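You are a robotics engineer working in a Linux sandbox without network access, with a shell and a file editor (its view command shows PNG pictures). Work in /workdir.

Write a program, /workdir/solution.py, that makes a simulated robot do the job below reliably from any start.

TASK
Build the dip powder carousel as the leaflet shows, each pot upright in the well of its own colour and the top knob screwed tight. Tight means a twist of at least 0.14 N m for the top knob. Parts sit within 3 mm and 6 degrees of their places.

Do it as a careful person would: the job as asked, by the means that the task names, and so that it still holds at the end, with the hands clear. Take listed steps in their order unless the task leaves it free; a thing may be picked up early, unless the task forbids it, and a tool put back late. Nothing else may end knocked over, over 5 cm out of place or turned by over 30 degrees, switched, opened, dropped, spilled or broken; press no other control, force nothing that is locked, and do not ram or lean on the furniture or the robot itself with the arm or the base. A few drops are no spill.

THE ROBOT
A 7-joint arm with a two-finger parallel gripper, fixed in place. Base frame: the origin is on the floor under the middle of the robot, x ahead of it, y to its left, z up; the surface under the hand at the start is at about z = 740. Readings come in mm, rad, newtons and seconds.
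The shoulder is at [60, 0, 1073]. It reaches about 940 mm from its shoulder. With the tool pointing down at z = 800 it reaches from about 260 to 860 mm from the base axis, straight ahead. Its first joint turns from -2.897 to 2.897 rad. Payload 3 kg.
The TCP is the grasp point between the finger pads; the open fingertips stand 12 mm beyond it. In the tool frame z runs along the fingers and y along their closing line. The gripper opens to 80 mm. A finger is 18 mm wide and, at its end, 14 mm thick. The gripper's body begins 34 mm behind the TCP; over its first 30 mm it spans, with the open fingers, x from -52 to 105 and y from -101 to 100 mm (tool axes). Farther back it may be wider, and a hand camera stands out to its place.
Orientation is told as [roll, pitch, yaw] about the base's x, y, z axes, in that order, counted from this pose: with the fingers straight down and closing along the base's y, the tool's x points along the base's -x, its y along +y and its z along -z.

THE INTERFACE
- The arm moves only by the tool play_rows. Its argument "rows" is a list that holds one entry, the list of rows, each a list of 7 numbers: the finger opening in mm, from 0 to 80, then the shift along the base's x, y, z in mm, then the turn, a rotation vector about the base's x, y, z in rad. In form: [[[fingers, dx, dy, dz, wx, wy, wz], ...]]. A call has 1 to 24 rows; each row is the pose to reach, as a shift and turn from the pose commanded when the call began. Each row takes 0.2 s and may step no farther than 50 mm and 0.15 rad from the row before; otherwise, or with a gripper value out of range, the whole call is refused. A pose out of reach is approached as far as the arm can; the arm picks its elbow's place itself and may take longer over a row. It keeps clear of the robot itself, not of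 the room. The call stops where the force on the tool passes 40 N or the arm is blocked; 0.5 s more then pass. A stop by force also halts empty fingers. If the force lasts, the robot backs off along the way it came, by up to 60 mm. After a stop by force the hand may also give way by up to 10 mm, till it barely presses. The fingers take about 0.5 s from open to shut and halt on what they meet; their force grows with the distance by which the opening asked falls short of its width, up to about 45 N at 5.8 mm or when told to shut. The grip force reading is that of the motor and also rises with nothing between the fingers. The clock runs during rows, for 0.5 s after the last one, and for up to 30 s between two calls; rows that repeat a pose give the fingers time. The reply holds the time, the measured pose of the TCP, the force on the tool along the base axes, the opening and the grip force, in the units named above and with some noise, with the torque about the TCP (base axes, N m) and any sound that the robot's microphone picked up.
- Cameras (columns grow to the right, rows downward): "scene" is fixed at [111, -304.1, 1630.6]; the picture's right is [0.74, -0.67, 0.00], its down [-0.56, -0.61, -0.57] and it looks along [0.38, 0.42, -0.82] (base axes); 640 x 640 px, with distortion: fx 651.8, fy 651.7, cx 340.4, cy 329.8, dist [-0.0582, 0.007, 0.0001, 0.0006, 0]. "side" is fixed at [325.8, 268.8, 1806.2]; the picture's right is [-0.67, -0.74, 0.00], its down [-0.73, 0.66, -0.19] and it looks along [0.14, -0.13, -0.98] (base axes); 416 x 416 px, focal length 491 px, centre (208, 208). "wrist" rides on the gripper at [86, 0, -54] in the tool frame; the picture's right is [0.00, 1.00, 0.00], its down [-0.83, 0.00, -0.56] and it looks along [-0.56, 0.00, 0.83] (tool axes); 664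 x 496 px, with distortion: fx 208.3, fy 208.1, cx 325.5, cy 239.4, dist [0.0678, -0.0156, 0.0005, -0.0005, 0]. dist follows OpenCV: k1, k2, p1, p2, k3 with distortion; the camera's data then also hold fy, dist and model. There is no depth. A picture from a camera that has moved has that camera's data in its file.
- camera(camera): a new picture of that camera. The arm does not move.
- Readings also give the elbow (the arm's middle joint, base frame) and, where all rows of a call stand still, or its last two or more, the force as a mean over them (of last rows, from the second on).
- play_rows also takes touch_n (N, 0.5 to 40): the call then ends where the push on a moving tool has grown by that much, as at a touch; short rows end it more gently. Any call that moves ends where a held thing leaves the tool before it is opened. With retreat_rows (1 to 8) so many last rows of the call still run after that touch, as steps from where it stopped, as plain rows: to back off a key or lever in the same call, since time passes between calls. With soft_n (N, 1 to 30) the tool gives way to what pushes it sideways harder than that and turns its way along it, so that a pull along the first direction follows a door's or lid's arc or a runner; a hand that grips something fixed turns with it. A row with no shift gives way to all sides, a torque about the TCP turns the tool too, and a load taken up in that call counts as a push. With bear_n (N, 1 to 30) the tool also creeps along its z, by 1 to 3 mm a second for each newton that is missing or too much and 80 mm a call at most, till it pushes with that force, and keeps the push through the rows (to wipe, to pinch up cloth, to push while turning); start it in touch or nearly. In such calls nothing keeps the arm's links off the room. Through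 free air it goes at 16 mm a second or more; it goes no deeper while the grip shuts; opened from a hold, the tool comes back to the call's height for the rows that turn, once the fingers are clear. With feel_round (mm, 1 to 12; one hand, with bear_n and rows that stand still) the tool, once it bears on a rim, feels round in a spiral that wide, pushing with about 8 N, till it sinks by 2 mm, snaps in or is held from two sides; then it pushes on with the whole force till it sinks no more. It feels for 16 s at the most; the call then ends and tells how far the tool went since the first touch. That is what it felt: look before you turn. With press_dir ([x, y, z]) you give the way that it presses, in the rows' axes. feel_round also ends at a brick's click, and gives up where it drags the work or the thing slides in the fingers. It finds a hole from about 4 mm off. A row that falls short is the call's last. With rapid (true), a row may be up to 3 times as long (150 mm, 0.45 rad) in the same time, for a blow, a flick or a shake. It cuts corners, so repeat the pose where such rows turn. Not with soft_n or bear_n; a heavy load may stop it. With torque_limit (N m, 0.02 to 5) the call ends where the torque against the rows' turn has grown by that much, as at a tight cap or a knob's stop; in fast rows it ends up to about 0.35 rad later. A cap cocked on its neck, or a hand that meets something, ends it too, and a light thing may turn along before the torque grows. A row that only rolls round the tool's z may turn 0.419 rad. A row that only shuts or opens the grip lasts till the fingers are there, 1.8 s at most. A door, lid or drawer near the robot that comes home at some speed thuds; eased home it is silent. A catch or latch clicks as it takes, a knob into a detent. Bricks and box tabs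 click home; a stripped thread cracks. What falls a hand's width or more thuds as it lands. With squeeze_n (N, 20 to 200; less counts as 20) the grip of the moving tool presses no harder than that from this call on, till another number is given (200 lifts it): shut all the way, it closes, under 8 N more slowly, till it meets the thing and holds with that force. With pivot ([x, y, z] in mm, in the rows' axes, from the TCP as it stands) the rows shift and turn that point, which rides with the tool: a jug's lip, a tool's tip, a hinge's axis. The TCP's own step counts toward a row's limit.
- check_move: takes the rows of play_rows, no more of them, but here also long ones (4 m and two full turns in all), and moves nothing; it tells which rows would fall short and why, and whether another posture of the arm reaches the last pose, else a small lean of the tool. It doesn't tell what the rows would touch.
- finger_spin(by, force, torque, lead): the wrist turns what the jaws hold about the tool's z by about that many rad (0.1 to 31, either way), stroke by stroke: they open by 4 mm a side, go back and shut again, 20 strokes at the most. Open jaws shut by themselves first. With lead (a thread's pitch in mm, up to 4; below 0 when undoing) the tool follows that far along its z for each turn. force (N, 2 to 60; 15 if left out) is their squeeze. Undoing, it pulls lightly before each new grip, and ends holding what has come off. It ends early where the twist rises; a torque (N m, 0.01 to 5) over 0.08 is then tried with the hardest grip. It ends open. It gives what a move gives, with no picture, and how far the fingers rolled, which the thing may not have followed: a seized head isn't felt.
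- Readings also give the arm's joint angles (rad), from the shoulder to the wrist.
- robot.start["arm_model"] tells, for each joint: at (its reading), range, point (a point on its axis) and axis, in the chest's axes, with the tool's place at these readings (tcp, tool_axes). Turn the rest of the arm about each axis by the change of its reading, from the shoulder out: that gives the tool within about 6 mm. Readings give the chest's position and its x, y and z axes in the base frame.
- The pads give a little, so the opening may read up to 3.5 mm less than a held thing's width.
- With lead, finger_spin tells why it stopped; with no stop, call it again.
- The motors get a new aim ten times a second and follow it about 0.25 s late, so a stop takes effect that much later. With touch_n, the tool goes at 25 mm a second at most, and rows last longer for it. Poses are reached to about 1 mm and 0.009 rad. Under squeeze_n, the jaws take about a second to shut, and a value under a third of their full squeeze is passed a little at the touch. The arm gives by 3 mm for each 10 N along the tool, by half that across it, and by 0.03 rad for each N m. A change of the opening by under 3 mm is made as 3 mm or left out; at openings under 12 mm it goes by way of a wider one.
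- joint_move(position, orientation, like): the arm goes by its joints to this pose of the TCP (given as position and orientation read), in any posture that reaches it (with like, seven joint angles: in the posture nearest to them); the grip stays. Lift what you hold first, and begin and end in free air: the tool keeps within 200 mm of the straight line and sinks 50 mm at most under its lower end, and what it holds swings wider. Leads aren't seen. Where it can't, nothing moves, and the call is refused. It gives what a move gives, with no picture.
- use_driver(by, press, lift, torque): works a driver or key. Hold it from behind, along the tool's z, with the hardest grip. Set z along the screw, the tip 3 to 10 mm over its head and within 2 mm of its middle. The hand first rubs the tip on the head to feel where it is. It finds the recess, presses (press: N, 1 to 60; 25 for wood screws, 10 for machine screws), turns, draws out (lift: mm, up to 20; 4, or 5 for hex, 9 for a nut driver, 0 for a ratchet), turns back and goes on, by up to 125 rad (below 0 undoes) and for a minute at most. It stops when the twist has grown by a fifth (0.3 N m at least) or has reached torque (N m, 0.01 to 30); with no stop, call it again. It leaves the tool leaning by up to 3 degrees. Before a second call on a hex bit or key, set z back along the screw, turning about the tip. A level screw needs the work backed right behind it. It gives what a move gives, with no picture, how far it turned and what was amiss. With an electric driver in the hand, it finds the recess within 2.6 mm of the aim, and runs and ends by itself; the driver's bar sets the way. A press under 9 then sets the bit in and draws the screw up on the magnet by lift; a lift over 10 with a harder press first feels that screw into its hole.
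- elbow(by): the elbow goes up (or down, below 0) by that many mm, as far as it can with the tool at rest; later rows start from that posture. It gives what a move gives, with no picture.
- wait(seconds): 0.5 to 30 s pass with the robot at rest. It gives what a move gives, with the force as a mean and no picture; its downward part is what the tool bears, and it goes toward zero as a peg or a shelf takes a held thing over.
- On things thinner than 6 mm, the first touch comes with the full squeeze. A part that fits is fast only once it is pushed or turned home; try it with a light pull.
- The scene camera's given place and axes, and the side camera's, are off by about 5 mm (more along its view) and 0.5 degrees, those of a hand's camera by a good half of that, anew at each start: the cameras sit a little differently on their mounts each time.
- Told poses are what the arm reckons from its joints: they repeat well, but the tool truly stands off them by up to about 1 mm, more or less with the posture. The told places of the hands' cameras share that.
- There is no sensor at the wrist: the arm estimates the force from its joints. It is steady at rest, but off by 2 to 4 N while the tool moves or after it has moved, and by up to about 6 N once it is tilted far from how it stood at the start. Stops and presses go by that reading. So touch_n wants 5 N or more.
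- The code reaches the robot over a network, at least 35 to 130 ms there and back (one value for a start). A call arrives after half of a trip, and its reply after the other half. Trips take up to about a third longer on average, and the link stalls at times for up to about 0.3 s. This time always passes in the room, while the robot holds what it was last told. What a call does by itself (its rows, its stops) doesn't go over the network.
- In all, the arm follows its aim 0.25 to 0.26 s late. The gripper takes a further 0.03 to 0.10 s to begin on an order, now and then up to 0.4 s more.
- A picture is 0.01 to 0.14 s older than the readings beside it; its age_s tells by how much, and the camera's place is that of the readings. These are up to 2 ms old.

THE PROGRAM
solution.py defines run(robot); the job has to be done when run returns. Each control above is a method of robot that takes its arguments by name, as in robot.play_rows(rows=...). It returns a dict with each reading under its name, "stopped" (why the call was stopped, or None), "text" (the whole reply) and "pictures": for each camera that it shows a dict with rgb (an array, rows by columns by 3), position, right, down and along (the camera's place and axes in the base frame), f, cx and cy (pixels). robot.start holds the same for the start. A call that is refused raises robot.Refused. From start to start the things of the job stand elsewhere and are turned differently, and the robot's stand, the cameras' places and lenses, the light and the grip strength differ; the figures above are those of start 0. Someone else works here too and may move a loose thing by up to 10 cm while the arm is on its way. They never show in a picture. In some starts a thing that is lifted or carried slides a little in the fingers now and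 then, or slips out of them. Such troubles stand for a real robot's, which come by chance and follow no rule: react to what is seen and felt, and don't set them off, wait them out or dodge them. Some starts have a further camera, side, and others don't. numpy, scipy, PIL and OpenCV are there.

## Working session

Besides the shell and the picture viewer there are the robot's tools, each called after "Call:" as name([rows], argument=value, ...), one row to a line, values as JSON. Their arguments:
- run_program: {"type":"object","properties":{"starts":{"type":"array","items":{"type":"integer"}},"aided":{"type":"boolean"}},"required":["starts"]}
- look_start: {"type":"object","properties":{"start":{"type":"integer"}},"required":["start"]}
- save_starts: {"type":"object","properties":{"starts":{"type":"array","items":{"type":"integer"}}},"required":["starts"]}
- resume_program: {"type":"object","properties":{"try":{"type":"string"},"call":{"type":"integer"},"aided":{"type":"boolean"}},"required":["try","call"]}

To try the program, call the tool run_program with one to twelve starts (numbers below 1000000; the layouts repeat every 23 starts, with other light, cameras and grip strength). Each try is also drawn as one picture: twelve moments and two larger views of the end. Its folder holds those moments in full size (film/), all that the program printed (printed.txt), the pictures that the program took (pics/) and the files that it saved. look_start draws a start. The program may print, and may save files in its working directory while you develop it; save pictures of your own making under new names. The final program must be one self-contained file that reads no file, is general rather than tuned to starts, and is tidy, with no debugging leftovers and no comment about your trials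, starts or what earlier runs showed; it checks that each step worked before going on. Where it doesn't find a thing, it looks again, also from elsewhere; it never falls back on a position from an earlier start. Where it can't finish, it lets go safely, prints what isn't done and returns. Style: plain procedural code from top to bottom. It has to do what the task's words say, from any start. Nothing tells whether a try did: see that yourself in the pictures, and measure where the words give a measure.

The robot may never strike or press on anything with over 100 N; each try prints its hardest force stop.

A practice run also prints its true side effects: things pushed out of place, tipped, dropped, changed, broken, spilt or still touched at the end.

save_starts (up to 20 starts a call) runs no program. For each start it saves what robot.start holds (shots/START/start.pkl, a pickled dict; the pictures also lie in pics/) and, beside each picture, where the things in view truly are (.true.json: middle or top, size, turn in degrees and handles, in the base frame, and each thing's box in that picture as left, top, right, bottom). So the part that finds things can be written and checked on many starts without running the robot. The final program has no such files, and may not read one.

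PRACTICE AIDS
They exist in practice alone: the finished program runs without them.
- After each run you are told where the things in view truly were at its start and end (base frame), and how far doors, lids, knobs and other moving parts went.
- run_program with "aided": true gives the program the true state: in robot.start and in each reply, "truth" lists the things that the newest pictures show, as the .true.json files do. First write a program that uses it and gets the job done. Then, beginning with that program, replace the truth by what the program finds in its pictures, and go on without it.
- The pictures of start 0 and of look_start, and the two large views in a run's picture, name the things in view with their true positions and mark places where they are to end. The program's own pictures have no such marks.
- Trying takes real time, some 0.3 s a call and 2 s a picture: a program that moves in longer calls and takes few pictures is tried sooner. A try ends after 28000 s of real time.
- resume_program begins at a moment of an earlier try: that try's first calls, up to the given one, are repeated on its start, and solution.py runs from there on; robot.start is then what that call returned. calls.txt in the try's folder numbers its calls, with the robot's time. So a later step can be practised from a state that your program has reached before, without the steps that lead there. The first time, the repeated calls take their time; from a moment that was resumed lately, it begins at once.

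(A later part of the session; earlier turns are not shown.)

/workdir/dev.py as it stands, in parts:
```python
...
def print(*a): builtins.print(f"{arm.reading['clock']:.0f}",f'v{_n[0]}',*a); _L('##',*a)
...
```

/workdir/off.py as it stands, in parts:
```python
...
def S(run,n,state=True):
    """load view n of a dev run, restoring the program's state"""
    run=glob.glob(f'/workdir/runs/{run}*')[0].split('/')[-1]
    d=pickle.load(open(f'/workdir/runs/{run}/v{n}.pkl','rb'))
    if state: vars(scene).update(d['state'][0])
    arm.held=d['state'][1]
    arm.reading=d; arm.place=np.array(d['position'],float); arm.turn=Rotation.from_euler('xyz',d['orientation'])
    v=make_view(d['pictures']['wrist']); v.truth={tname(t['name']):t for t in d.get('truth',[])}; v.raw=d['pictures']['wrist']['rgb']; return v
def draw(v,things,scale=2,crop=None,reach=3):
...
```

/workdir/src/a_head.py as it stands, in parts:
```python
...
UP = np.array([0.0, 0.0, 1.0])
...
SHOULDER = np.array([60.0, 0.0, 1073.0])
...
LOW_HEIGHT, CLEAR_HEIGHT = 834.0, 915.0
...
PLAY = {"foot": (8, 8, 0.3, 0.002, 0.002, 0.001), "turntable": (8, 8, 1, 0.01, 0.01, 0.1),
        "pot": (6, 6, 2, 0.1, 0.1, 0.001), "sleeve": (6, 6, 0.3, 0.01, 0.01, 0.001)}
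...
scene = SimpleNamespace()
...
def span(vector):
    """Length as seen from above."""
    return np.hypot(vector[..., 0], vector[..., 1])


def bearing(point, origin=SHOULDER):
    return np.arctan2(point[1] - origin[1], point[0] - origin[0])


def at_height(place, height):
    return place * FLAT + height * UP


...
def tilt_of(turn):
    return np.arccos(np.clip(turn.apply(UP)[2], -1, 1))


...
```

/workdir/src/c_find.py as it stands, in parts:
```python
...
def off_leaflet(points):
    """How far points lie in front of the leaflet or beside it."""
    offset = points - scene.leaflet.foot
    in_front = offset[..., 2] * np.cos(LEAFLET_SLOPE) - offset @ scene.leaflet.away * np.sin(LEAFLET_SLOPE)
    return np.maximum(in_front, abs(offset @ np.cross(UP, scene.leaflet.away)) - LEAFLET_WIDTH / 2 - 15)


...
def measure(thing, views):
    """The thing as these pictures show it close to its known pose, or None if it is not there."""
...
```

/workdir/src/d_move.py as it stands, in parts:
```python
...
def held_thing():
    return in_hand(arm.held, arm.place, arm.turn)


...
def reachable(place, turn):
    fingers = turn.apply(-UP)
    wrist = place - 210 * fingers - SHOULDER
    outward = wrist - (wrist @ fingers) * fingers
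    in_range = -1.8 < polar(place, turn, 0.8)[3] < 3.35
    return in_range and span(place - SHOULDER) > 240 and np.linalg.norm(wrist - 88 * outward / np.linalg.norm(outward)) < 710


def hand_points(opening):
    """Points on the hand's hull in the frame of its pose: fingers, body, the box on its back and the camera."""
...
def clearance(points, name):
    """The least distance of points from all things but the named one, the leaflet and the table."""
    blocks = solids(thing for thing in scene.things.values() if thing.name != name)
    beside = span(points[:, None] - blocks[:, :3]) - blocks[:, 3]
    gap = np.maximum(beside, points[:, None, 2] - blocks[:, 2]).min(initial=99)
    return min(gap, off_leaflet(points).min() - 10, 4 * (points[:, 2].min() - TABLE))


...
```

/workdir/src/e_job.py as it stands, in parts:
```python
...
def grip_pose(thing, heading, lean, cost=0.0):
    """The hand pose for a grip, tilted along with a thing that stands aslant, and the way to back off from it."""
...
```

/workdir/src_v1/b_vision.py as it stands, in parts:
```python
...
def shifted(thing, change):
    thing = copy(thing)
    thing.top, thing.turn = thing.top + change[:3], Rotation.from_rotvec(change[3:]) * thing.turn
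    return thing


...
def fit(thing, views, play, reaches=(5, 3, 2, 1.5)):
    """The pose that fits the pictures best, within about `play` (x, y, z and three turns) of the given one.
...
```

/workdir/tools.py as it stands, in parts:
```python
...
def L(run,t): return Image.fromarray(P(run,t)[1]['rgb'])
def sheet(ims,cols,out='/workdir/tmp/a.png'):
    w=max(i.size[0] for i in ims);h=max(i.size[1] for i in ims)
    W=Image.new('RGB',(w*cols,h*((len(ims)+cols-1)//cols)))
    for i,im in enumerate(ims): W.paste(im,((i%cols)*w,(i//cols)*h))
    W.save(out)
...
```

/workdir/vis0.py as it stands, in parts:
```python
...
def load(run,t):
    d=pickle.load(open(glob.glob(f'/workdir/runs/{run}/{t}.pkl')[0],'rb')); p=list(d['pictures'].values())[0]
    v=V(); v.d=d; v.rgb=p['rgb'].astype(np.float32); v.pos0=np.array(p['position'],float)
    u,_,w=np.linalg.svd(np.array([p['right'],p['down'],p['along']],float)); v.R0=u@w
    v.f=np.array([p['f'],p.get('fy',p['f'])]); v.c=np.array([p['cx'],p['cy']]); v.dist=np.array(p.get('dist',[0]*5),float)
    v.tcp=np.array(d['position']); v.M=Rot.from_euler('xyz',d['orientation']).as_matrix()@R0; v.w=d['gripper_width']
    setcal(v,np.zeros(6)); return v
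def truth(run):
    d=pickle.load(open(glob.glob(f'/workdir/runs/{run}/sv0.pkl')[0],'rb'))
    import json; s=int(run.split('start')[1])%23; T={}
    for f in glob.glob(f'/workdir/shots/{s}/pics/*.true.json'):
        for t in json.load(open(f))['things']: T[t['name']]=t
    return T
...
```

```bash
cd /workdir && cut -c1-220 runs/020_start8/log.txt | grep -v ' look ' | grep -v '> carry' | tail -n +151; echo; grep -n -B12 -A30 'slipped' runs/020_start2/log.txt | cut -c1-200 | grep -v 'look'; tail -12 runs/020_start2/log.txt | cut -c1-200; grep -n 'finger_spin' runs/020_start8/calls.txt
```

```text
829 > fit_knob knob
844    grip twist 0 lean 0
849    width 29.3 30.2
849 > set_aside
863 stop [470.0, 223.2, 755.5] [0.7, 2.2, 1.1] 28.9 29.4 stopped in row 15: the force on the tool changed by as much  []
863 > release 56
873    grip twist 73 lean 0
879    width 28.9 30.1
888    teal turntable err [-0.5 -0.1  1.1] tilt 0 0 yaw -0.8 sup 0.95
894 stop [415.6, 488.4, 878.1] [1.1, 1.1, 1.1] 28.9 29.5 stopped in row 20: the force on the tool changed by as much  []
1055 stop [415.3, 488.2, 871.9] [1.6, 1.9, 0.9] 44.5 0.1 the twist at the wrist rose to the torque asked for []
1057    teal turntable err [-0.7 -0.1  1.3] tilt 0 0 yaw -0.7 sup 0.97
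1065 stop [414.9, 487.8, 888.6] [0.3, 1.8, 2.9] 0.0 22.9 stopped in row 13: the force on the tool changed by as much  []
1066 post_top 876.6
1066 ## The carousel is built.

126-460    white turntable err [0.6 1.8 0.2] tilt 0 0 yaw -0.8 sup 0.91
127-460 > fit_pot red pot
130-476    red pot err [-0.1  2.   0.1] tilt 0 0 yaw  sup 0.91
131-476    grip twist 20 lean 0.16
132-484 HELD red pot [275.2 595.1 785.9] err [-1.8 -0.8 -0.1] tilt 0 w 38.2
133-484    width 38.2 14.7
134-484 > carry
135-485 stop [275.8, 594.9, 834.2] [0.3, 0.2, 0.8] 35.5 0.0 stopped in row 4: the held thing left the tool; the commande []
136-485 HELD red pot [275.8 594.9 834.2] err [ -7.6   5.7 -60.4] tilt 0 w 35.5
137:485 ## red pot: it slipped out of the fingers
139-489    white turntable err [ 0.7  1.9 -0. ] tilt 1 0 yaw -0.3 sup 0.97
140-489 ## red pot: it does not sit in its well
141-489 > survey
151-515    white turntable err [ 0.5  1.8 -0.4] tilt 0 0 yaw -0.5 sup 0.98
152-515 > fit_pot red pot
155-540    red pot err [-0.2  2.1  0.3] tilt 0 0 yaw  sup 0.95
156-540    grip twist 30 lean 0.16
157-546 HELD red pot [269.6 589.  785.4] err [-1.4 -0.2 -0.1] tilt 0 w 38.5
158-546    width 38.5 17.9
159-546 > carry
161-556    white turntable err [-0.4  0.4  1.1] tilt 1 0 yaw -0.9 sup 0.92
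162-567 stop [435.6, 497.3, 792.6] [0.3, -1.7, 2.3] 38.5 17.9 stopped in row 13: the force on the tool changed by as much  []
163-567 > spin_turntable 0.0345647997515357
164-569 > release 45
166-574    white turntable err [0.  0.6 0.8] tilt 0 0 yaw -0.3 sup 0.9
167-574 > fit_sleeve sleeve
1006    grip twist 73 lean 0
1014    width 29.0 37.4
1014 > carry
1026 look 104 [488.5 516.  895. ] 
1026    teal turntable err [-0.1  0.5  1.2] tilt 0 0 yaw -0.4 sup 0.97
1034 stop [490.1, 515.0, 876.8] [-1.0, -0.2, 1.7] 29.0 38.3 stopped in row 20: the force on the tool changed by as much  []
1195 stop [490.5, 515.4, 871.8] [-0.3, -0.1, 0.9] 44.5 0.0 the twist at the wrist rose to the torque asked for []
1196 look 105 [490.4 515.3 915.4] 
1196    teal turntable err [-0.5  0.7  0.7] tilt 0 0 yaw -0.1 sup 0.97
1203 stop [489.2, 515.7, 887.9] [0.7, 0.6, 1.9] 0.0 28.4 stopped in row 15: the force on the tool changed by as much  []
1204 post_top 875.9
1204 ## The carousel is built.
531:531 945.1 s finger_spin
533:533 997.1 s finger_spin
535:535 1055.1 s finger_spin
```

```bash
cd /workdir && ls runs/020_start8 | grep -v pkl; ls runs/020_start8/film; cat runs/020_start8/printed.txt | tail -30 | cut -c1-300; python - <<'E'
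from PIL import Image
im=Image.open('start0/pics/000_scene.png'); print(im.size)
E
ls shots | head -30
```

```text
calls.txt
film
film.png
log.txt
pics
printed.txt
solution.py
00_0s.png
01_48s.png
02_95s.png
03_122s.png
04_183s.png
05_257s.png
06_354s.png
07_494s.png
08_682s.png
09_799s.png
10_945s.png
11_1067s.png
1066 v81 The carousel is built.
(640, 640)
0
1
10
11
2
3
4
5
6
7
8
9
```

Call:
run_program(starts=[3,4,5,9,10,11], aided=true)

```text
start 3: the program ran to its end; ended at 1100 s after 537 calls; force stops 0; side effects: none; picture: runs/021_start3/film.png
truly, at the start (base frame, mm): carousel foot middle [531.0, 397.0, 802.0], turned 141.0 degrees; red powder pot middle [310.0, 487.0, 763.0], turned -45.0 degrees; orange powder pot middle [268.0, 354.0, 763.0], turned -45.0 degrees; yellow powder pot middle [320.0, 629.0, 763.0], turned -118.0 degrees; green powder pot middle [179.0, 469.0, 763.0], turned -15.0 degrees; blue powder pot middle [400.0, 486.0, 763.0], turned -45.0 degrees; purple powder pot middle [267.0, 443.0, 763.0], turned -45.0 degrees; white turntable middle [552.0, 147.0, 756.0], turned -43.0 degrees; white powder pot middle [352.0, 381.0, 762.0], turned -162.0 degrees; pink powder pot middle [346.0, 543.0, 763.0], turned 53.0 degrees; beige powder pot middle [223.0, 400.0, 763.0], turned -45.0 degrees; brown powder pot middle [441.0, 521.0, 763.0], turned -134.0 degrees; grey powder pot middle [104.0, 518.0, 757.0], turned -162.0 degrees; black powder pot middle [265.0, 532.0, 763.0], turned -45.0 degrees; teal turntable middle [723.0, 247.0, 756.0], turned -41.0 degrees; spacer sleeve middle [420.0, 696.0, 754.0], turned 7.0 degrees
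truly, at the end (base frame, mm): carousel foot middle [532.0, 396.0, 802.0], turned 141.0 degrees; red powder pot middle [476.0, 386.0, 782.0], turned -127.0 degrees; orange powder pot middle [512.0, 343.0, 782.0], turned -74.0 degrees; yellow powder pot middle [568.0, 353.0, 782.0], turned -66.0 degrees; green powder pot middle [588.0, 406.0, 782.0], turned 85.0 degrees; blue powder pot middle [551.0, 449.0, 782.0], turned 140.0 degrees; purple powder pot middle [495.0, 439.0, 782.0], turned -165.0 degrees; white turntable middle [532.0, 396.0, 776.0], turned -50.0 degrees; white powder pot middle [475.0, 387.0, 842.0], turned 157.0 degrees; pink powder pot middle [511.0, 343.0, 842.0], turned 60.0 degrees; beige powder pot middle [568.0, 352.0, 842.0], turned 5.0 degrees; brown powder pot middle [587.0, 405.0, 842.0], turned 82.0 degrees; grey powder pot middle [552.0, 450.0, 842.0], turned -5.0 degrees; black powder pot middle [495.0, 440.0, 842.0], turned -166.0 degrees; teal turntable middle [531.0, 397.0, 836.0], turned -51.0 degrees; spacer sleeve middle [532.0, 396.0, 806.0], turned 15.0 degrees
1100 v81 The carousel is built.

start 4: the program ran to its end; ended at 1131 s after 576 calls; force stops 0; side effects: none; picture: runs/021_start4/film.png
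truly, at the start (base frame, mm): carousel foot middle [516.0, -9.0, 802.0], turned -173.0 degrees; red powder pot middle [464.0, 225.0, 763.0], turned -90.0 degrees; orange powder pot middle [344.0, 128.0, 763.0], turned 95.0 degrees; yellow powder pot middle [586.0, 394.0, 757.0], turned 74.0 degrees; green powder pot middle [402.0, 296.0, 763.0], turned -58.0 degrees; blue powder pot middle [526.0, 161.0, 763.0], turned -90.0 degrees; purple powder pot middle [402.0, 225.0, 763.0], turned -90.0 degrees; white turntable middle [392.0, -197.0, 756.0], turned -83.0 degrees; white powder pot middle [402.0, 161.0, 763.0], turned -90.0 degrees; pink powder pot middle [526.0, 225.0, 763.0], turned -90.0 degrees; beige powder pot middle [330.0, 187.0, 763.0], turned 177.0 degrees; brown powder pot middle [464.0, 161.0, 763.0], turned -90.0 degrees; grey powder pot middle [349.0, 381.0, 757.0], turned -80.0 degrees; black powder pot middle [464.0, 289.0, 763.0], turned -90.0 degrees; teal turntable middle [585.0, -205.0, 756.0], turned -90.0 degrees; spacer sleeve middle [600.0, 239.0, 760.0], turned 79.0 degrees
truly, at the end (base frame, mm): carousel foot middle [516.0, -9.0, 802.0], turned -173.0 degrees; red powder pot middle [467.0, 19.0, 782.0], turned -172.0 degrees; orange powder pot middle [466.0, -38.0, 782.0], turned 49.0 degrees; yellow powder pot middle [515.0, -67.0, 782.0], turned 116.0 degrees; green powder pot middle [565.0, -39.0, 782.0], turned 40.0 degrees; blue powder pot middle [566.0, 18.0, 782.0], turned 63.0 degrees; purple powder pot middle [517.0, 48.0, 782.0], turned 133.0 degrees; white turntable middle [516.0, -9.0, 776.0], turned -91.0 degrees; white powder pot middle [468.0, 21.0, 842.0], turned -150.0 degrees; pink powder pot middle [466.0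, -36.0, 842.0], turned -97.0 degrees; beige powder pot middle [513.0, -67.0, 842.0], turned -138.0 degrees; brown powder pot middle [564.0, -40.0, 842.0], turned 79.0 degrees; grey powder pot middle [567.0, 17.0, 842.0], turned 64.0 degrees; black powder pot middle [518.0, 47.0, 842.0], turned 141.0 degrees; teal turntable middle [516.0, -9.0, 836.0], turned -93.0 degrees; spacer sleeve middle [516.0, -9.0, 806.0], turned 103.0 degrees
807 v74 white pot: it is not where it was
811 v75 white pot: it does not sit in its well
1131 v93 The carousel is built.

start 5: the program ran to its end; ended at 1177 s after 600 calls; force stops 0; side effects: none; picture: runs/021_start5/film.png
truly, at the start (base frame, mm): carousel foot middle [383.0, 405.0, 802.0], turned -73.0 degrees; red powder pot middle [204.0, 523.0, 763.0], turned -45.0 degrees; orange powder pot middle [162.0, 390.0, 763.0], turned -45.0 degrees; yellow powder pot middle [22.0, 583.0, 757.0], turned 150.0 degrees; green powder pot middle [104.0, 541.0, 763.0], turned 104.0 degrees; blue powder pot middle [293.0, 521.0, 763.0], turned -45.0 degrees; purple powder pot middle [161.0, 479.0, 763.0], turned -45.0 degrees; white turntable middle [462.0, 165.0, 756.0], turned -36.0 degrees; white powder pot middle [206.0, 433.0, 763.0], turned -45.0 degrees; pink powder pot middle [248.0, 566.0, 763.0], turned -45.0 degrees; beige powder pot middle [117.0, 435.0, 763.0], turned -45.0 degrees; brown powder pot middle [250.0, 477.0, 763.0], turned -45.0 degrees; grey powder pot middle [193.0, 709.0, 757.0], turned 90.0 degrees; black powder pot middle [101.0, 645.0, 757.0], turned -130.0 degrees; teal turntable middle [594.0, 304.0, 756.0], turned -45.0 degrees; spacer sleeve middle [364.0, 634.0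, 754.0], turned 130.0 degrees
truly, at the end (base frame, mm): carousel foot middle [383.0, 405.0, 802.0], turned -73.0 degrees; red powder pot middle [329.0, 384.0, 782.0], turned -119.0 degrees; orange powder pot middle [373.0, 349.0, 782.0], turned -59.0 degrees; yellow powder pot middle [427.0, 368.0, 782.0], turned -172.0 degrees; green powder pot middle [436.0, 425.0, 782.0], turned -150.0 degrees; blue powder pot middle [392.0, 461.0, 782.0], turned 112.0 degrees; purple powder pot middle [339.0, 441.0, 782.0], turned -174.0 degrees; white turntable middle [383.0, 405.0, 776.0], turned -39.0 degrees; white powder pot middle [330.0, 386.0, 842.0], turned -65.0 degrees; pink powder pot middle [374.0, 349.0, 842.0], turned -44.0 degrees; beige powder pot middle [427.0, 369.0, 842.0], turned 6.0 degrees; brown powder pot middle [437.0, 425.0, 842.0], turned 140.0 degrees; grey powder pot middle [393.0, 461.0, 842.0], turned -98.0 degrees; black powder pot middle [340.0, 441.0, 842.0], turned 104.0 degrees; teal turntable middle [383.0, 405.0, 836.0], turned -39.0 degrees; spacer sleeve middle [383.0, 405.0, 806.0], turned 161.0 degrees
224 v25 blue pot: it slipped out of the fingers
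229 v26 blue pot: it does not sit in its well
1177 v93 The carousel is built.

start 9: the program ran to its end; ended at 1764 s after 935 calls; force stops 0; side effects: none; picture: runs/021_start9/film.png
truly, at the start (base frame, mm): carousel foot middle [460.0, 517.0, 802.0], turned -142.0 degrees; red powder pot middle [240.0, 629.0, 763.0], turned -45.0 degrees; orange powder pot middle [227.0, 463.0, 761.0], turned 41.0 degrees; yellow powder pot middle [165.0, 641.0, 763.0], turned 137.0 degrees; green powder pot middle [202.0, 838.0, 757.0], turned 79.0 degrees; blue powder pot middle [329.0, 627.0, 763.0], turned -45.0 degrees; purple powder pot middle [196.0, 585.0, 763.0], turned -45.0 degrees; white turntable middle [507.0, 251.0, 756.0], turned -59.0 degrees; white powder pot middle [241.0, 540.0, 763.0], turned -45.0 degrees; pink powder pot middle [284.0, 672.0, 763.0], turned -45.0 degrees; beige powder pot middle [161.0, 536.0, 763.0], turned 153.0 degrees; brown powder pot middle [285.0, 583.0, 763.0], turned -45.0 degrees; grey powder pot middle [64.0, 687.0, 757.0], turned 157.0 degrees; black powder pot middle [131.0, 726.0, 757.0], turned -70.0 degrees; teal turntable middle [629.0, 410.0, 756.0], turned -45.0 degrees; spacer sleeve middle [248.0, 738.0, 760.0], turned 37.0 degrees
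truly, at the end (base frame, mm): carousel foot middle [460.0, 517.0, 802.0], turned -142.0 degrees; red powder pot middle [408.0, 494.0, 782.0], turned -116.0 degrees; orange powder pot middle [454.0, 460.0, 782.0], turned 48.0 degrees; yellow powder pot middle [506.0, 482.0, 782.0], turned -171.0 degrees; green powder pot middle [513.0, 538.0, 782.0], turned -10.0 degrees; blue powder pot middle [468.0, 573.0, 782.0], turned 116.0 degrees; purple powder pot middle [416.0, 551.0, 782.0], turned -173.0 degrees; white turntable middle [460.0, 517.0, 776.0], turned -37.0 degrees; white powder pot middle [408.0, 495.0, 842.0], turned -95.0 degrees; pink powder pot middle [453.0, 460.0, 842.0], turned -43.0 degrees; beige powder pot middle [506.0, 482.0, 842.0], turned -152.0 degrees; brown powder pot middle [514.0, 539.0, 842.0], turned 111.0 degrees; grey powder pot middle [469.0, 574.0, 842.0], turned -41.0 degrees; black powder pot middle [416.0, 552.0, 842.0], turned 168.0 degrees; teal turntable middle [461.0, 517.0, 836.0], turned -37.0 degrees; spacer sleeve middle [460.0, 517.0, 806.0], turned 46.0 degrees
268 v29 green pot: it is not where it was
274 v30 green pot: it does not sit in its well
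345 v41 green pot: it has to be stood up and gripped anew
378 v42 green pot: it does not sit in its well
728 v75 teal turntable: it has shifted in the fingers
753 v76 teal turntable: it is not on its seat
1163 v115 knob: there is no room to grip it
1185 v116 knob: it is not tight on its seat
1212 v125 knob: there is no room to grip it
1245 v126 knob: it is not tight on its seat
1272 v135 knob: there is no room to grip it
1303 v136 knob: it is not tight on its seat
1353 v146 knob: there is no room to grip it
1374 v147 knob: it is not tight on its seat
1402 v156 knob: there is no room to grip it
1434 v157 knob: it is not tight on its seat
1462 v166 knob: there is no room to grip it
1494 v167 knob: it is not tight on its seat
1546 v177 knob: there is no room to grip it
1568 v178 knob: it is not tight on its seat
1595 v187 knob: there is no room to grip it
1623 v188 knob: it is not tight on its seat
1651 v197 knob: there is no room to grip it
1686 v198 knob: it is not tight on its seat
1739 v208 knob: there is no room to grip it
1764 v209 knob: it is not tight on its seat
1764 v209 Not done: knob

start 10: the program ran to its end; ended at 1175 s after 581 calls; force stops 0; side effects: none; picture: runs/021_start10/film.png
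truly, at the start (base frame, mm): carousel foot middle [555.0, 59.0, 802.0], turned -117.0 degrees; red powder pot middle [514.0, 275.0, 763.0], turned -90.0 degrees; orange powder pot middle [390.0, 211.0, 763.0], turned -90.0 degrees; yellow powder pot middle [622.0, 420.0, 757.0], turned -156.0 degrees; green powder pot middle [409.0, 371.0, 763.0], turned 64.0 degrees; blue powder pot middle [576.0, 211.0, 763.0], turned -90.0 degrees; purple powder pot middle [452.0, 275.0, 763.0], turned -90.0 degrees; white turntable middle [440.0, -135.0, 756.0], turned -90.0 degrees; white powder pot middle [452.0, 211.0, 763.0], turned -90.0 degrees; pink powder pot middle [576.0, 275.0, 763.0], turned -90.0 degrees; beige powder pot middle [390.0, 275.0, 763.0], turned -90.0 degrees; brown powder pot middle [514.0, 211.0, 763.0], turned -90.0 degrees; grey powder pot middle [404.0, 448.0, 757.0], turned -2.0 degrees; black powder pot middle [514.0, 339.0, 763.0], turned -90.0 degrees; teal turntable middle [635.0, -139.0, 756.0], turned -87.0 degrees; spacer sleeve middle [700.0, 261.0, 754.0], turned 170.0 degrees
truly, at the end (base frame, mm): carousel foot middle [555.0, 59.0, 802.0], turned -117.0 degrees; red powder pot middle [503.0, 82.0, 782.0], turned -154.0 degrees; orange powder pot middle [509.0, 26.0, 782.0], turned -106.0 degrees; yellow powder pot middle [560.0, 3.0, 782.0], turned -75.0 degrees; green powder pot middle [607.0, 36.0, 782.0], turned 161.0 degrees; blue powder pot middle [601.0, 93.0, 782.0], turned 68.0 degrees; purple powder pot middle [550.0, 115.0, 782.0], turned 141.0 degrees; white turntable middle [555.0, 59.0, 776.0], turned -84.0 degrees; white powder pot middle [503.0, 82.0, 842.0], turned -113.0 degrees; pink powder pot middle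 [508.0, 25.0, 842.0], turned -87.0 degrees; beige powder pot middle [561.0, 3.0, 842.0], turned -38.0 degrees; brown powder pot middle [606.0, 35.0, 842.0], turned 88.0 degrees; grey powder pot middle [601.0, 92.0, 842.0], turned 156.0 degrees; black powder pot middle [549.0, 115.0, 842.0], turned 118.0 degrees; teal turntable middle [555.0, 59.0, 836.0], turned -84.0 degrees; spacer sleeve middle [555.0, 59.0, 806.0], turned -177.0 degrees
568 v54 black pot: it is not where it was
573 v55 black pot: it does not sit in its well
1175 v93 The carousel is built.

start 11: the program ran to its end; ended at 1152 s after 597 calls; force stops 0; side effects: none; picture: runs/021_start11/film.png
truly, at the start (base frame, mm): carousel foot middle [387.0, 490.0, 802.0], turned 51.0 degrees; red powder pot middle [169.0, 558.0, 763.0], turned -45.0 degrees; orange powder pot middle [139.0, 415.0, 763.0], turned 103.0 degrees; yellow powder pot middle [24.0, 620.0, 757.0], turned 149.0 degrees; green powder pot middle [36.0, 515.0, 763.0], turned -45.0 degrees; blue powder pot middle [258.0, 556.0, 763.0], turned -45.0 degrees; purple powder pot middle [125.0, 514.0, 763.0], turned -45.0 degrees; white turntable middle [421.0, 192.0, 756.0], turned -148.0 degrees; white powder pot middle [170.0, 469.0, 763.0], turned -45.0 degrees; pink powder pot middle [213.0, 602.0, 763.0], turned -45.0 degrees; beige powder pot middle [81.0, 470.0, 763.0], turned -45.0 degrees; brown powder pot middle [214.0, 513.0, 763.0], turned -45.0 degrees; grey powder pot middle [80.0, 559.0, 763.0], turned -45.0 degrees; black powder pot middle [120.0, 636.0, 763.0], turned 9.0 degrees; teal turntable middle [551.0, 343.0, 756.0], turned -43.0 degrees; spacer sleeve middle [339.0, 654.0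, 754.0], turned 43.0 degrees
truly, at the end (base frame, mm): carousel foot middle [387.0, 490.0, 802.0], turned 51.0 degrees; red powder pot middle [336.0, 464.0, 782.0], turned -108.0 degrees; orange powder pot middle [384.0, 433.0, 782.0], turned 104.0 degrees; yellow powder pot middle [434.0, 459.0, 782.0], turned -157.0 degrees; green powder pot middle [438.0, 515.0, 782.0], turned 60.0 degrees; blue powder pot middle [390.0, 546.0, 782.0], turned 120.0 degrees; purple powder pot middle [340.0, 520.0, 782.0], turned -169.0 degrees; white turntable middle [387.0, 490.0, 776.0], turned -33.0 degrees; white powder pot middle [336.0, 465.0, 842.0], turned -93.0 degrees; pink powder pot middle [383.0, 433.0, 842.0], turned -42.0 degrees; beige powder pot middle [434.0, 458.0, 842.0], turned 3.0 degrees; brown powder pot middle [439.0, 515.0, 842.0], turned 119.0 degrees; grey powder pot middle [392.0, 547.0, 842.0], turned 122.0 degrees; black powder pot middle [339.0, 521.0, 842.0], turned -111.0 degrees; teal turntable middle [387.0, 490.0, 836.0], turned -34.0 degrees; spacer sleeve middle [387.0, 490.0, 806.0], turned 61.0 degrees
715 v66 beige pot: it slipped out of the fingers
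719 v67 beige pot: it does not sit in its well
1152 v93 The carousel is built.
```

```bash
cd /workdir; cut -c1-200 runs/021_start9/log.txt | awk '$1>=240 && $1<=380' | grep -v 'look [0-9]* .*1020'; echo ....; cut -c1-200 runs/021_start9/log.txt | awk '$1>=690 && $1<=830' | grep -v 'look [0-9]* .*1020'; echo ...;  cut -c1-200 runs/021_start9/log.txt | awk '$1>=1140 && $1<=1250' | grep -v 'look [0-9]* .*1020'
```

```text
243 stop [408.1, 495.3, 792.3] [1.1, 0.3, -0.5] 38.6 13.3 stopped in row 14: the force on the tool changed by as much  []
243 > spin_turntable 1.0262990896885817
248 > release 45
254 look 27 [452.5 461.7 914.8] 
254    white turntable err [ 0.   1.3 -0.5] tilt 0 0 yaw 0.1 sup 1.0
254 > fit_pot green pot
258 look 28 [247.6 738.5 915.4] 
268 look 29 [248.  738.5 802. ] 
268 ## green pot: it is not where it was
274 look 30 [407.9 496.2 915.4] 
274    white turntable err [-0.1  0.8 -0.5] tilt 0 0 yaw 0.0 sup 0.99
274 ## green pot: it does not sit in its well
274 > survey
280 look 32 [ 436.4  480.3 1019.9] 
282 look 33 [ 196.9  594.4 1019.9] 
285 look 34 [ -63.9  597.5 1019.9] 
287 look 35 [-123.3  707.4 1019.7] 
294 look 37 [ 279.6  696.7 1019.3] 
297 look 38 [ 463.4  607.7 1019.9] 
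301    white turntable err [-0.7  1.1 -0.2] tilt 1 0 yaw -0.1 sup 1.0
301 > fit_pot green pot
323 look 40 [201.1 838.9 914.4] 
332 look 41 [201.1 838.5 797.3] 
336    green pot err [-0.8  0.8  1.3] tilt 0 0 yaw  sup 0.92
336    grip twist 180 lean -0.35
345 HELD green pot [200.8 838.8 780.7] err [ 0.8  0.4 -1.3] tilt 0 w 38.9
345    width 38.9 13.6
345 ## green pot: it has to be stood up and gripped anew
345 > set_aside
345 > carry
369 stop [474.8, 220.5, 767.9] [-0.7, -1.0, 1.3] 38.9 13.8 stopped in row 14: the force on the tool changed by as much  []
369 > release 56
378 look 42 [406.9 495.6 914.7] 
378    white turntable err [-0.2  0.8 -0.2] tilt 0 0 yaw -0.1 sup 0.95
378 ## green pot: it does not sit in its well
378 > survey
....
697 look 73 [629.5 411.6 799.7] 
698    teal turntable err [0.3 1.2 0.6] tilt 0 0 yaw -0.2 sup 0.98
698    grip twist 0 lean 0
706 HELD teal turntable [629.1 411.5 781.8] err [-0.5 -1.2 -0.9] tilt 0 w 25.5
706    width 25.5 35.9
706 > carry
714 look 74 [460.8 518.  908.1] held err [-0.8 -1.  -0.2] tilt 0
719 stop [459.8, 518.2, 863.7] [-0.9, -1.3, -2.0] 25.2 36.2 stopped in row 17: the force on the tool changed by as much  []
719 > feel_for_hole 5
728 stop [459.4, 518.7, 849.3] [0.1, -0.9, 0.1] 24.9 35.8 stopped in row 2: it sank and bears again, or is held from t ['the tool went since the first touch: [-0.1, 0.3, -0.2]']
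728 look 75 [459.4 518.7 849.3] held err [-1.3 -0.3 -0.4] tilt 0
728 ## teal turntable: it has shifted in the fingers
728 > set_aside
728 > carry
746 stop [507.6, 253.0, 769.2] [-0.1, -0.7, -0.5] 24.9 35.0 stopped in row 15: the force on the tool changed by as much  []
746 > release 52
753 look 76 [460.3 517.8 914.7] 
753 ## teal turntable: it is not on its seat
753 > survey
763 look 80 [  29.1  568.9 1019.3] 
780    white turntable err [ 0.3  0.9 -0.2] tilt 0 0 yaw -0.3 sup 0.99
780 > fit_turntable teal turntable
794 look 86 [506.6 252.5 914.6] 
804 look 87 [507.3 252.9 799.8] 
808    teal turntable err [0.5 1.4 0.4] tilt 0 0 yaw -0.4 sup 0.98
808    grip twist 0 lean 0
816    width 25.8 35.7
816 > carry
827 look 88 [460.5 517.6 908.3] held err [-1.1 -0.3 -0.1] tilt 0
...
1147 stop [406.7, 495.7, 850.1] [-0.1, -1.0, 0.6] 38.3 13.9 stopped in row 14: the force on the tool changed by as much  []
1147 > release 45
1152 look 114 [406.2 495.1 915.2] 
1152    teal turntable err [-0.9  0.8  1.4] tilt 1 0 yaw -0.9 sup 0.89
1152 > fit_knob knob
1163 look 115 [374.9 789.  914.8] 
1163 ## knob: there is no room to grip it
1173 look 116 [460.5 517.5 915.6] 
1173    teal turntable err [-0.3  0.9  1. ] tilt 1 0 yaw -1.1 sup 0.98
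1184 stop [459.9, 518.4, 876.7] [0.4, -2.1, 0.3] 0.0 15.9 stopped in row 22: the force on the tool changed by as much  []
1185 ## knob: it is not tight on its seat
1185 > survey
1190 look 118 [ 436.6  480.4 1019.6] 
1198 look 121 [-123.8  706.9 1019.5] 
1204 look 123 [ 279.5  696.  1019.9] 
1208 look 124 [ 463.2  608.6 1019.6] 
1212    teal turntable err [-0.5  1.3  0.9] tilt 0 0 yaw -1.1 sup 0.98
1212 > fit_knob knob
1212 ## knob: there is no room to grip it
1230 look 126 [460.8 518.7 915.7] 
1230    teal turntable err [-0.3  0.6  1.2] tilt 1 0 yaw -1.2 sup 0.99
1243 stop [460.7, 517.7, 876.9] [0.5, 0.7, 0.7] 0.0 6.3 stopped in row 22: the force on the tool changed by as much  []
1245 ## knob: it is not tight on its seat
1245 > survey
```

View /workdir/runs/021_start9/film.png

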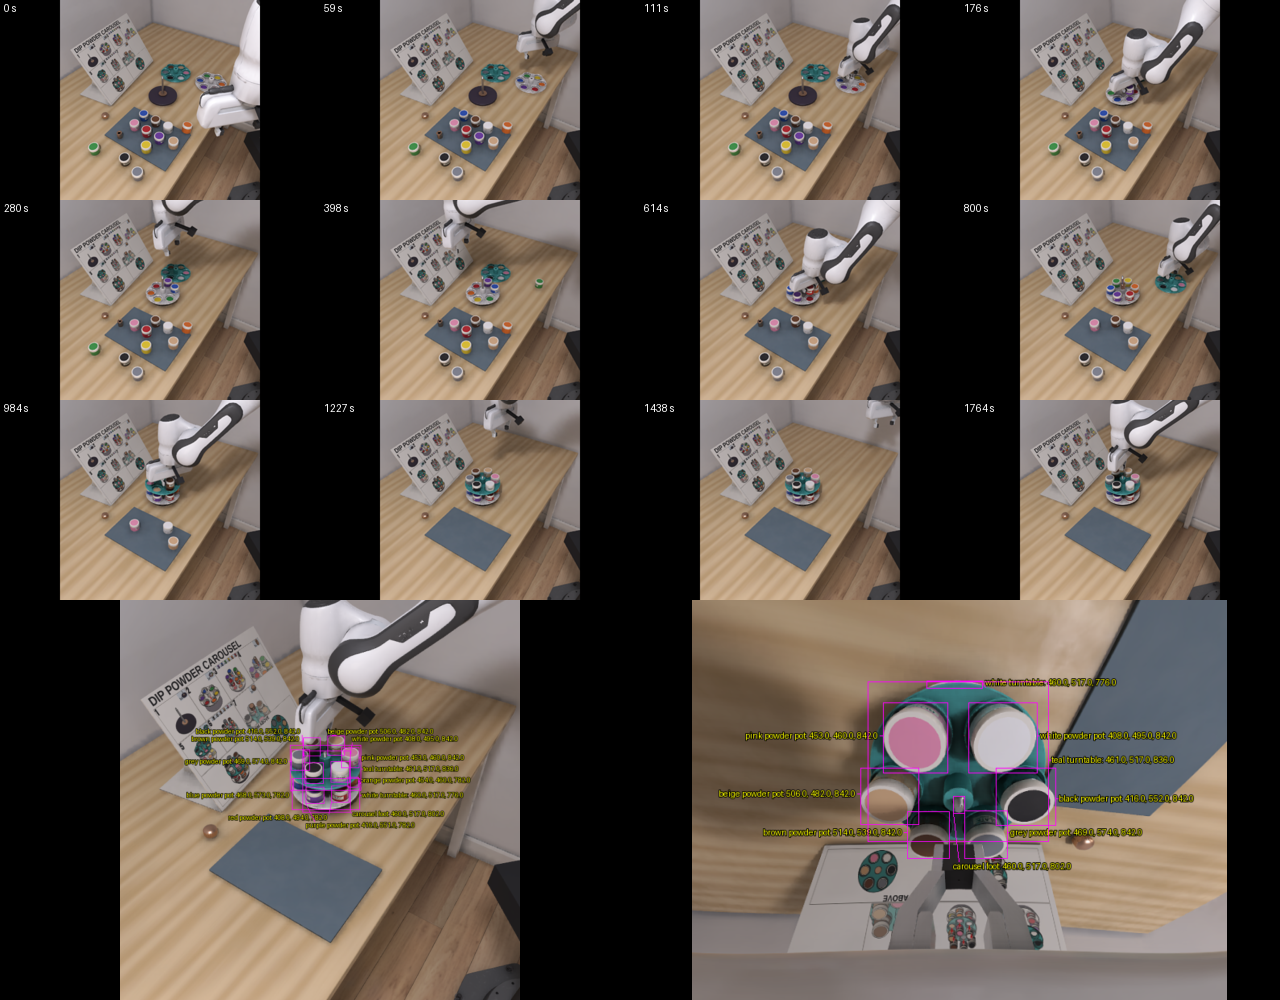

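```bash
cd /workdir && cat > t17.py <<'E'
from off import *
from tools import sheet
from PIL import Image
v=S('021_start9',115)
print(scene.leaflet, scene.things['knob'].top, span(scene.things['knob'].top-SHOULDER), off_leaflet(scene.things['knob'].top))
print([t['name'] for t in pickle.load(open('runs/021_start9/v115.pkl','rb'))['truth']])
k=measure(scene.things['knob'],[v]); print(k.top)
scene.things['knob']=k
hull=hand_points(50)
for lean in (-.6,-.5,-.35,-.2,0,.16,.3,.4):
    row=[]
    for tw in range(-100,191,20):
        p=grip_pose(k,bearing(k.top)+np.radians(tw),lean)
        r=[reachable(at_height(p.place,z),p.turn) for z in (p.place[2],CLEAR_HEIGHT)]
        row.append(f"{clearance(p.place+p.turn.apply(hull),'knob'):4.0f}{'*' if all(r) else '-' if r[0] else ' '}")
    print(lean,*row)
ims=[Image.fromarray(v.raw)]
v=S('021_start9',28); print({n:(t.top,tilt_of(t.turn),getattr(t,'support',0)) for n,t in scene.things.items()})
ims.append(Image.fromarray(v.raw))
v=S('021_start9',75); ims.append(draw(v,[held_thing()],1))
for d in (0,7):
    f=fit(shifted(held_thing(),np.r_[-d*UP,0,0,0]),[v],[4,4,6,.1,.1,.05],(8,5,3,2,1.5)); print(f.support,f.sought,f.top-held_thing().top)
ims.append(draw(v,[f],1))
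W=Image.new('RGB',(1328,992))
for i,im in enumerate(ims): W.paste(im,(664*(i%2),496*(i//2)))
W.save('tmp/a.png')
E
python t17.py
```

```text
namespace(foot=array([612.86, 645.74, 740.  ]), away=array([0.62, 0.79, 0.  ])) [374.61 789.26 765.  ] 849.6517093223977 51.023274624006376
['carousel foot', 'red powder pot', 'orange powder pot', 'yellow powder pot', 'green powder pot', 'blue powder pot', 'purple powder pot', 'white turntable', 'white powder pot', 'pink powder pot', 'beige powder pot', 'brown powder pot', 'grey powder pot', 'black powder pot', 'teal turntable', 'spacer sleeve']
[378.61 797.26 765.  ]
-0.6  -24   -16   -32   -35    -7   -32   -28   -15    17    28    23    15    16    10*    7*
-0.5  -17   -11   -18   -17    -3   -25   -26   -18    13    26    16     6     8    10*    6*
-0.35   -6    -8    -4    -9     1   -19   -27   -24     7    23     5    -3    -4    10     6 
-0.2    4    -3    -0    -3     4   -14   -27   -23     1    20    -5   -14   -15    10     3 
0   11     6     8     8     4    -6   -25   -24    -6     9   -19   -29   -28     9    -6 
0.16   16    13    17    16    10     1   -24   -26   -17     0   -29   -39   -33     9   -12 
0.3   19    20    24    18    10     7   -19   -27   -21    -8   -38   -47   -37     8   -17 
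0.4   21    24    26    18    10     6   -16   -27   -25   -13   -43   -52   -39     5   -21 
{'foot': (array([460.06, 518.24, 864.  ]), np.float64(0.0), 0), 'teal turntable': (array([629.23, 411.65, 771.62]), np.float64(0.003118427443365273), np.float64(0.9976958525345622)), 'brown pot': (array([284.33, 584.41, 779.61]), np.float64(0.0314166202957649), np.float64(0.9739583333333334)), 'white pot': (array([240.52, 540.49, 780.29]), np.float64(0.05788604673368796), np.float64(0.8958333333333334)), 'yellow pot': (array([163.77, 642.45, 780.37]), np.float64(0.03466291980593957), np.float64(0.9010416666666666)), 'red pot': (array([238.83, 629.86, 779.89]), np.float64(0.045547214422480456), np.float64(0.9947916666666666)), 'beige pot': (array([160.96, 537.06, 780.73]), np.float64(0.029942588787314876), np.float64(0.9270833333333334)), 'pink pot': (array([282.98, 673.59, 780.24]), np.float64(0.045002190615167005), np.float64(0.9728260869565217)), 'orange pot': (array([229.06, 461.37, 777.17]), np.float64(0.19011206479777), np.float64(0.9010416666666666)), 'black pot': (array([130.48, 727.16, 774.85]), np.float64(0.05493134090420683), np.float64(0.953125)), 'grey pot': (array([ 63.65, 687.77, 774.66]), np.float64(0.05429689248740673), np.float64(0.96875)), 'green pot': (array([201.2 , 838.69, 775.18]), np.float64(0.024414327807348472), np.float64(0.9895833333333334)), 'knob': (array([374.61, 789.26, 765.  ]), np.float64(0.0), 0), 'sleeve': (array([247.24, 738.05, 774.16]), np.float64(0.0), np.float64(0.8854166666666666)), 'white turntable': (array([460.06, 518.24, 792.  ]), np.float64(1.4901161193847656e-08), 0)}
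0.4875 80 [-0.95 -0.95  0.55]
0.0 0 [ 0.  0. -7.]
```

View /workdir/tmp/a.png

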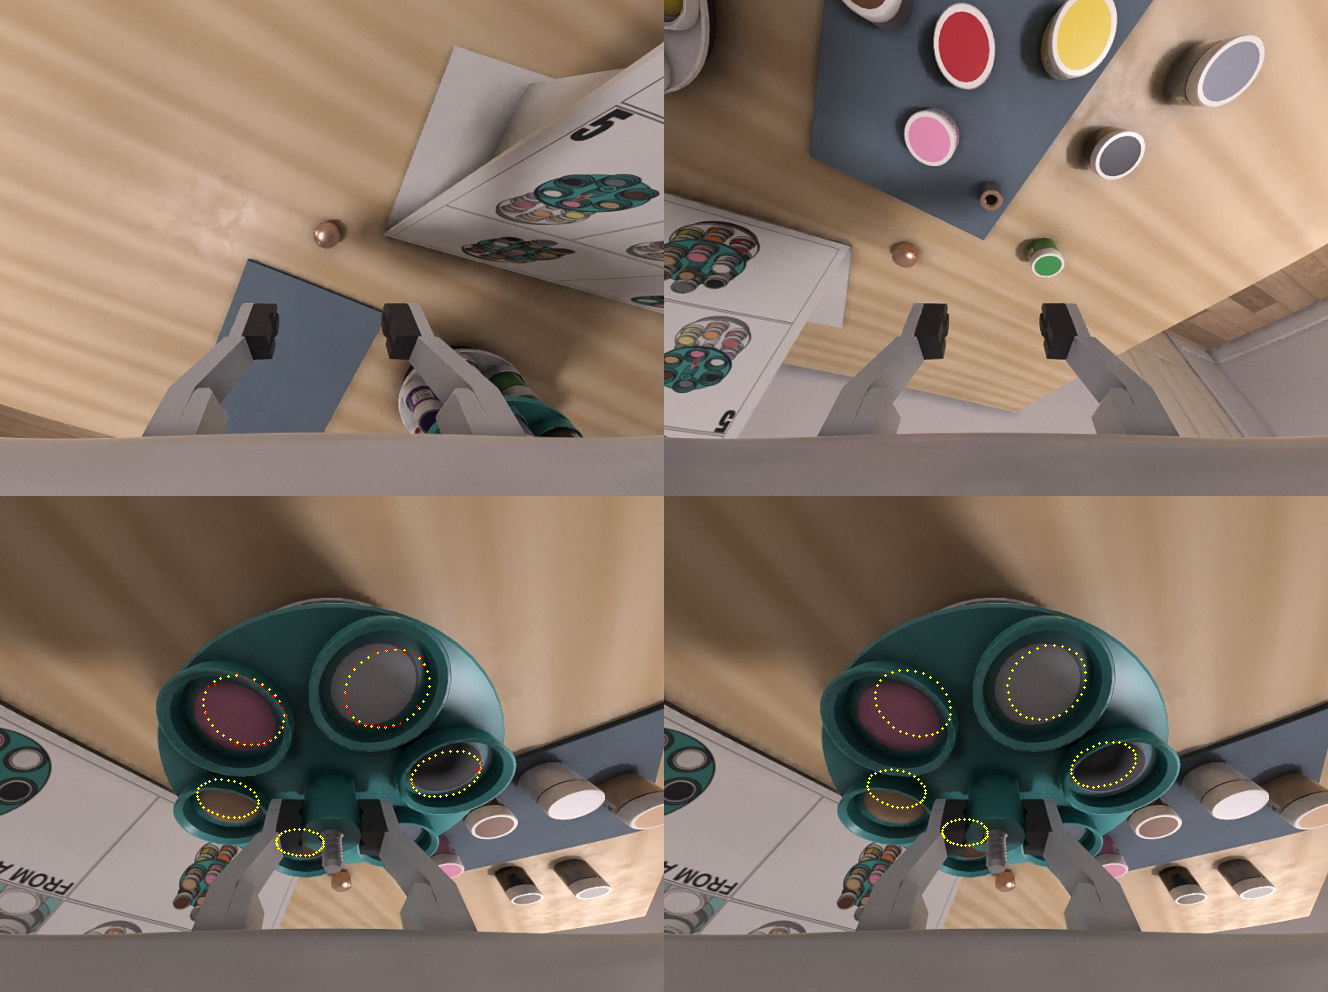

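```bash
cd /workdir && cat > t17.py <<'E'
from off import *
from tools import sheet
from PIL import Image
v0=S('021_start9',28); v=S('021_start9',29); s=scene.things['sleeve']
print(s.top, v.truth['sleeve'])
for vs in ([v],[v0],[v0,v]):
    f=fit(s,vs,PLAY['sleeve'],(8,5,3,2,1.5)); print(f.top,f.support,f.sought)
ims=[draw(v,[s],3,(230,150,430,350)),draw(v0,[s],3,(230,100,430,300))]
W=Image.new('RGB',(1200,600))
for i,im in enumerate(ims): W.paste(im,(600*(i%2),496*(i//2)))
W.save('tmp/a.png')
E
python t17.py; grep -h -A3 'fit_sleeve' runs/02[01]*/log.txt | grep -v look | head -0; grep -h 'sleeve err' runs/02[01]*/log.txt runs/018*/log.txt
```

```text
[247.58 738.08 774.21] {'name': 'spacer sleeve', 'centre': [311.0, 731.0, 760.0], 'size': [22.0, 22.0, 28.0], 'yaw': 36.0, 'tilt': 0, 'foot_top_z': [746.0, 774.0]}
[244.49 739.74 774.22] 0.1875 32
[247.57 738.06 774.27] 0.9375 32
[247.58 738.06 774.27] 0.46875 64
589    sleeve err [-0.   0.8  0.2] tilt 0 0 yaw  sup 0.91
448    sleeve err [-0.8  0.7  0.6] tilt 0 0 yaw  sup 0.97
473    sleeve err [-1.1  0.9  0.3] tilt 0 0 yaw  sup 0.92
479    sleeve err [-0.8  0.8  0.5] tilt 0 0 yaw  sup 0.91
466    sleeve err [1.4 0.2 0.4] tilt 0 0 yaw  sup 0.92
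464    sleeve err [-0.5 -0.9  0.4] tilt 0 0 yaw  sup 0.94
552    sleeve err [-2.1  0.2  0.3] tilt 0 0 yaw  sup 1.0
648    sleeve err [-1.   0.3  0.5] tilt 0 0 yaw  sup 0.91
560    sleeve err [-0.8 -0.2  0.2] tilt 0 0 yaw  sup 0.94
576    sleeve err [-0.3  0.3  0.5] tilt 0 0 yaw  sup 0.95
482    sleeve err [ 1.1 -0.6  0.4] tilt 0 0 yaw  sup 0.91
548    sleeve err [-0.5 -0.5  0.4] tilt 0 0 yaw  sup 0.97
620    sleeve err [-1.1 -0.4  0.5] tilt 0 0 yaw  sup 0.91
```

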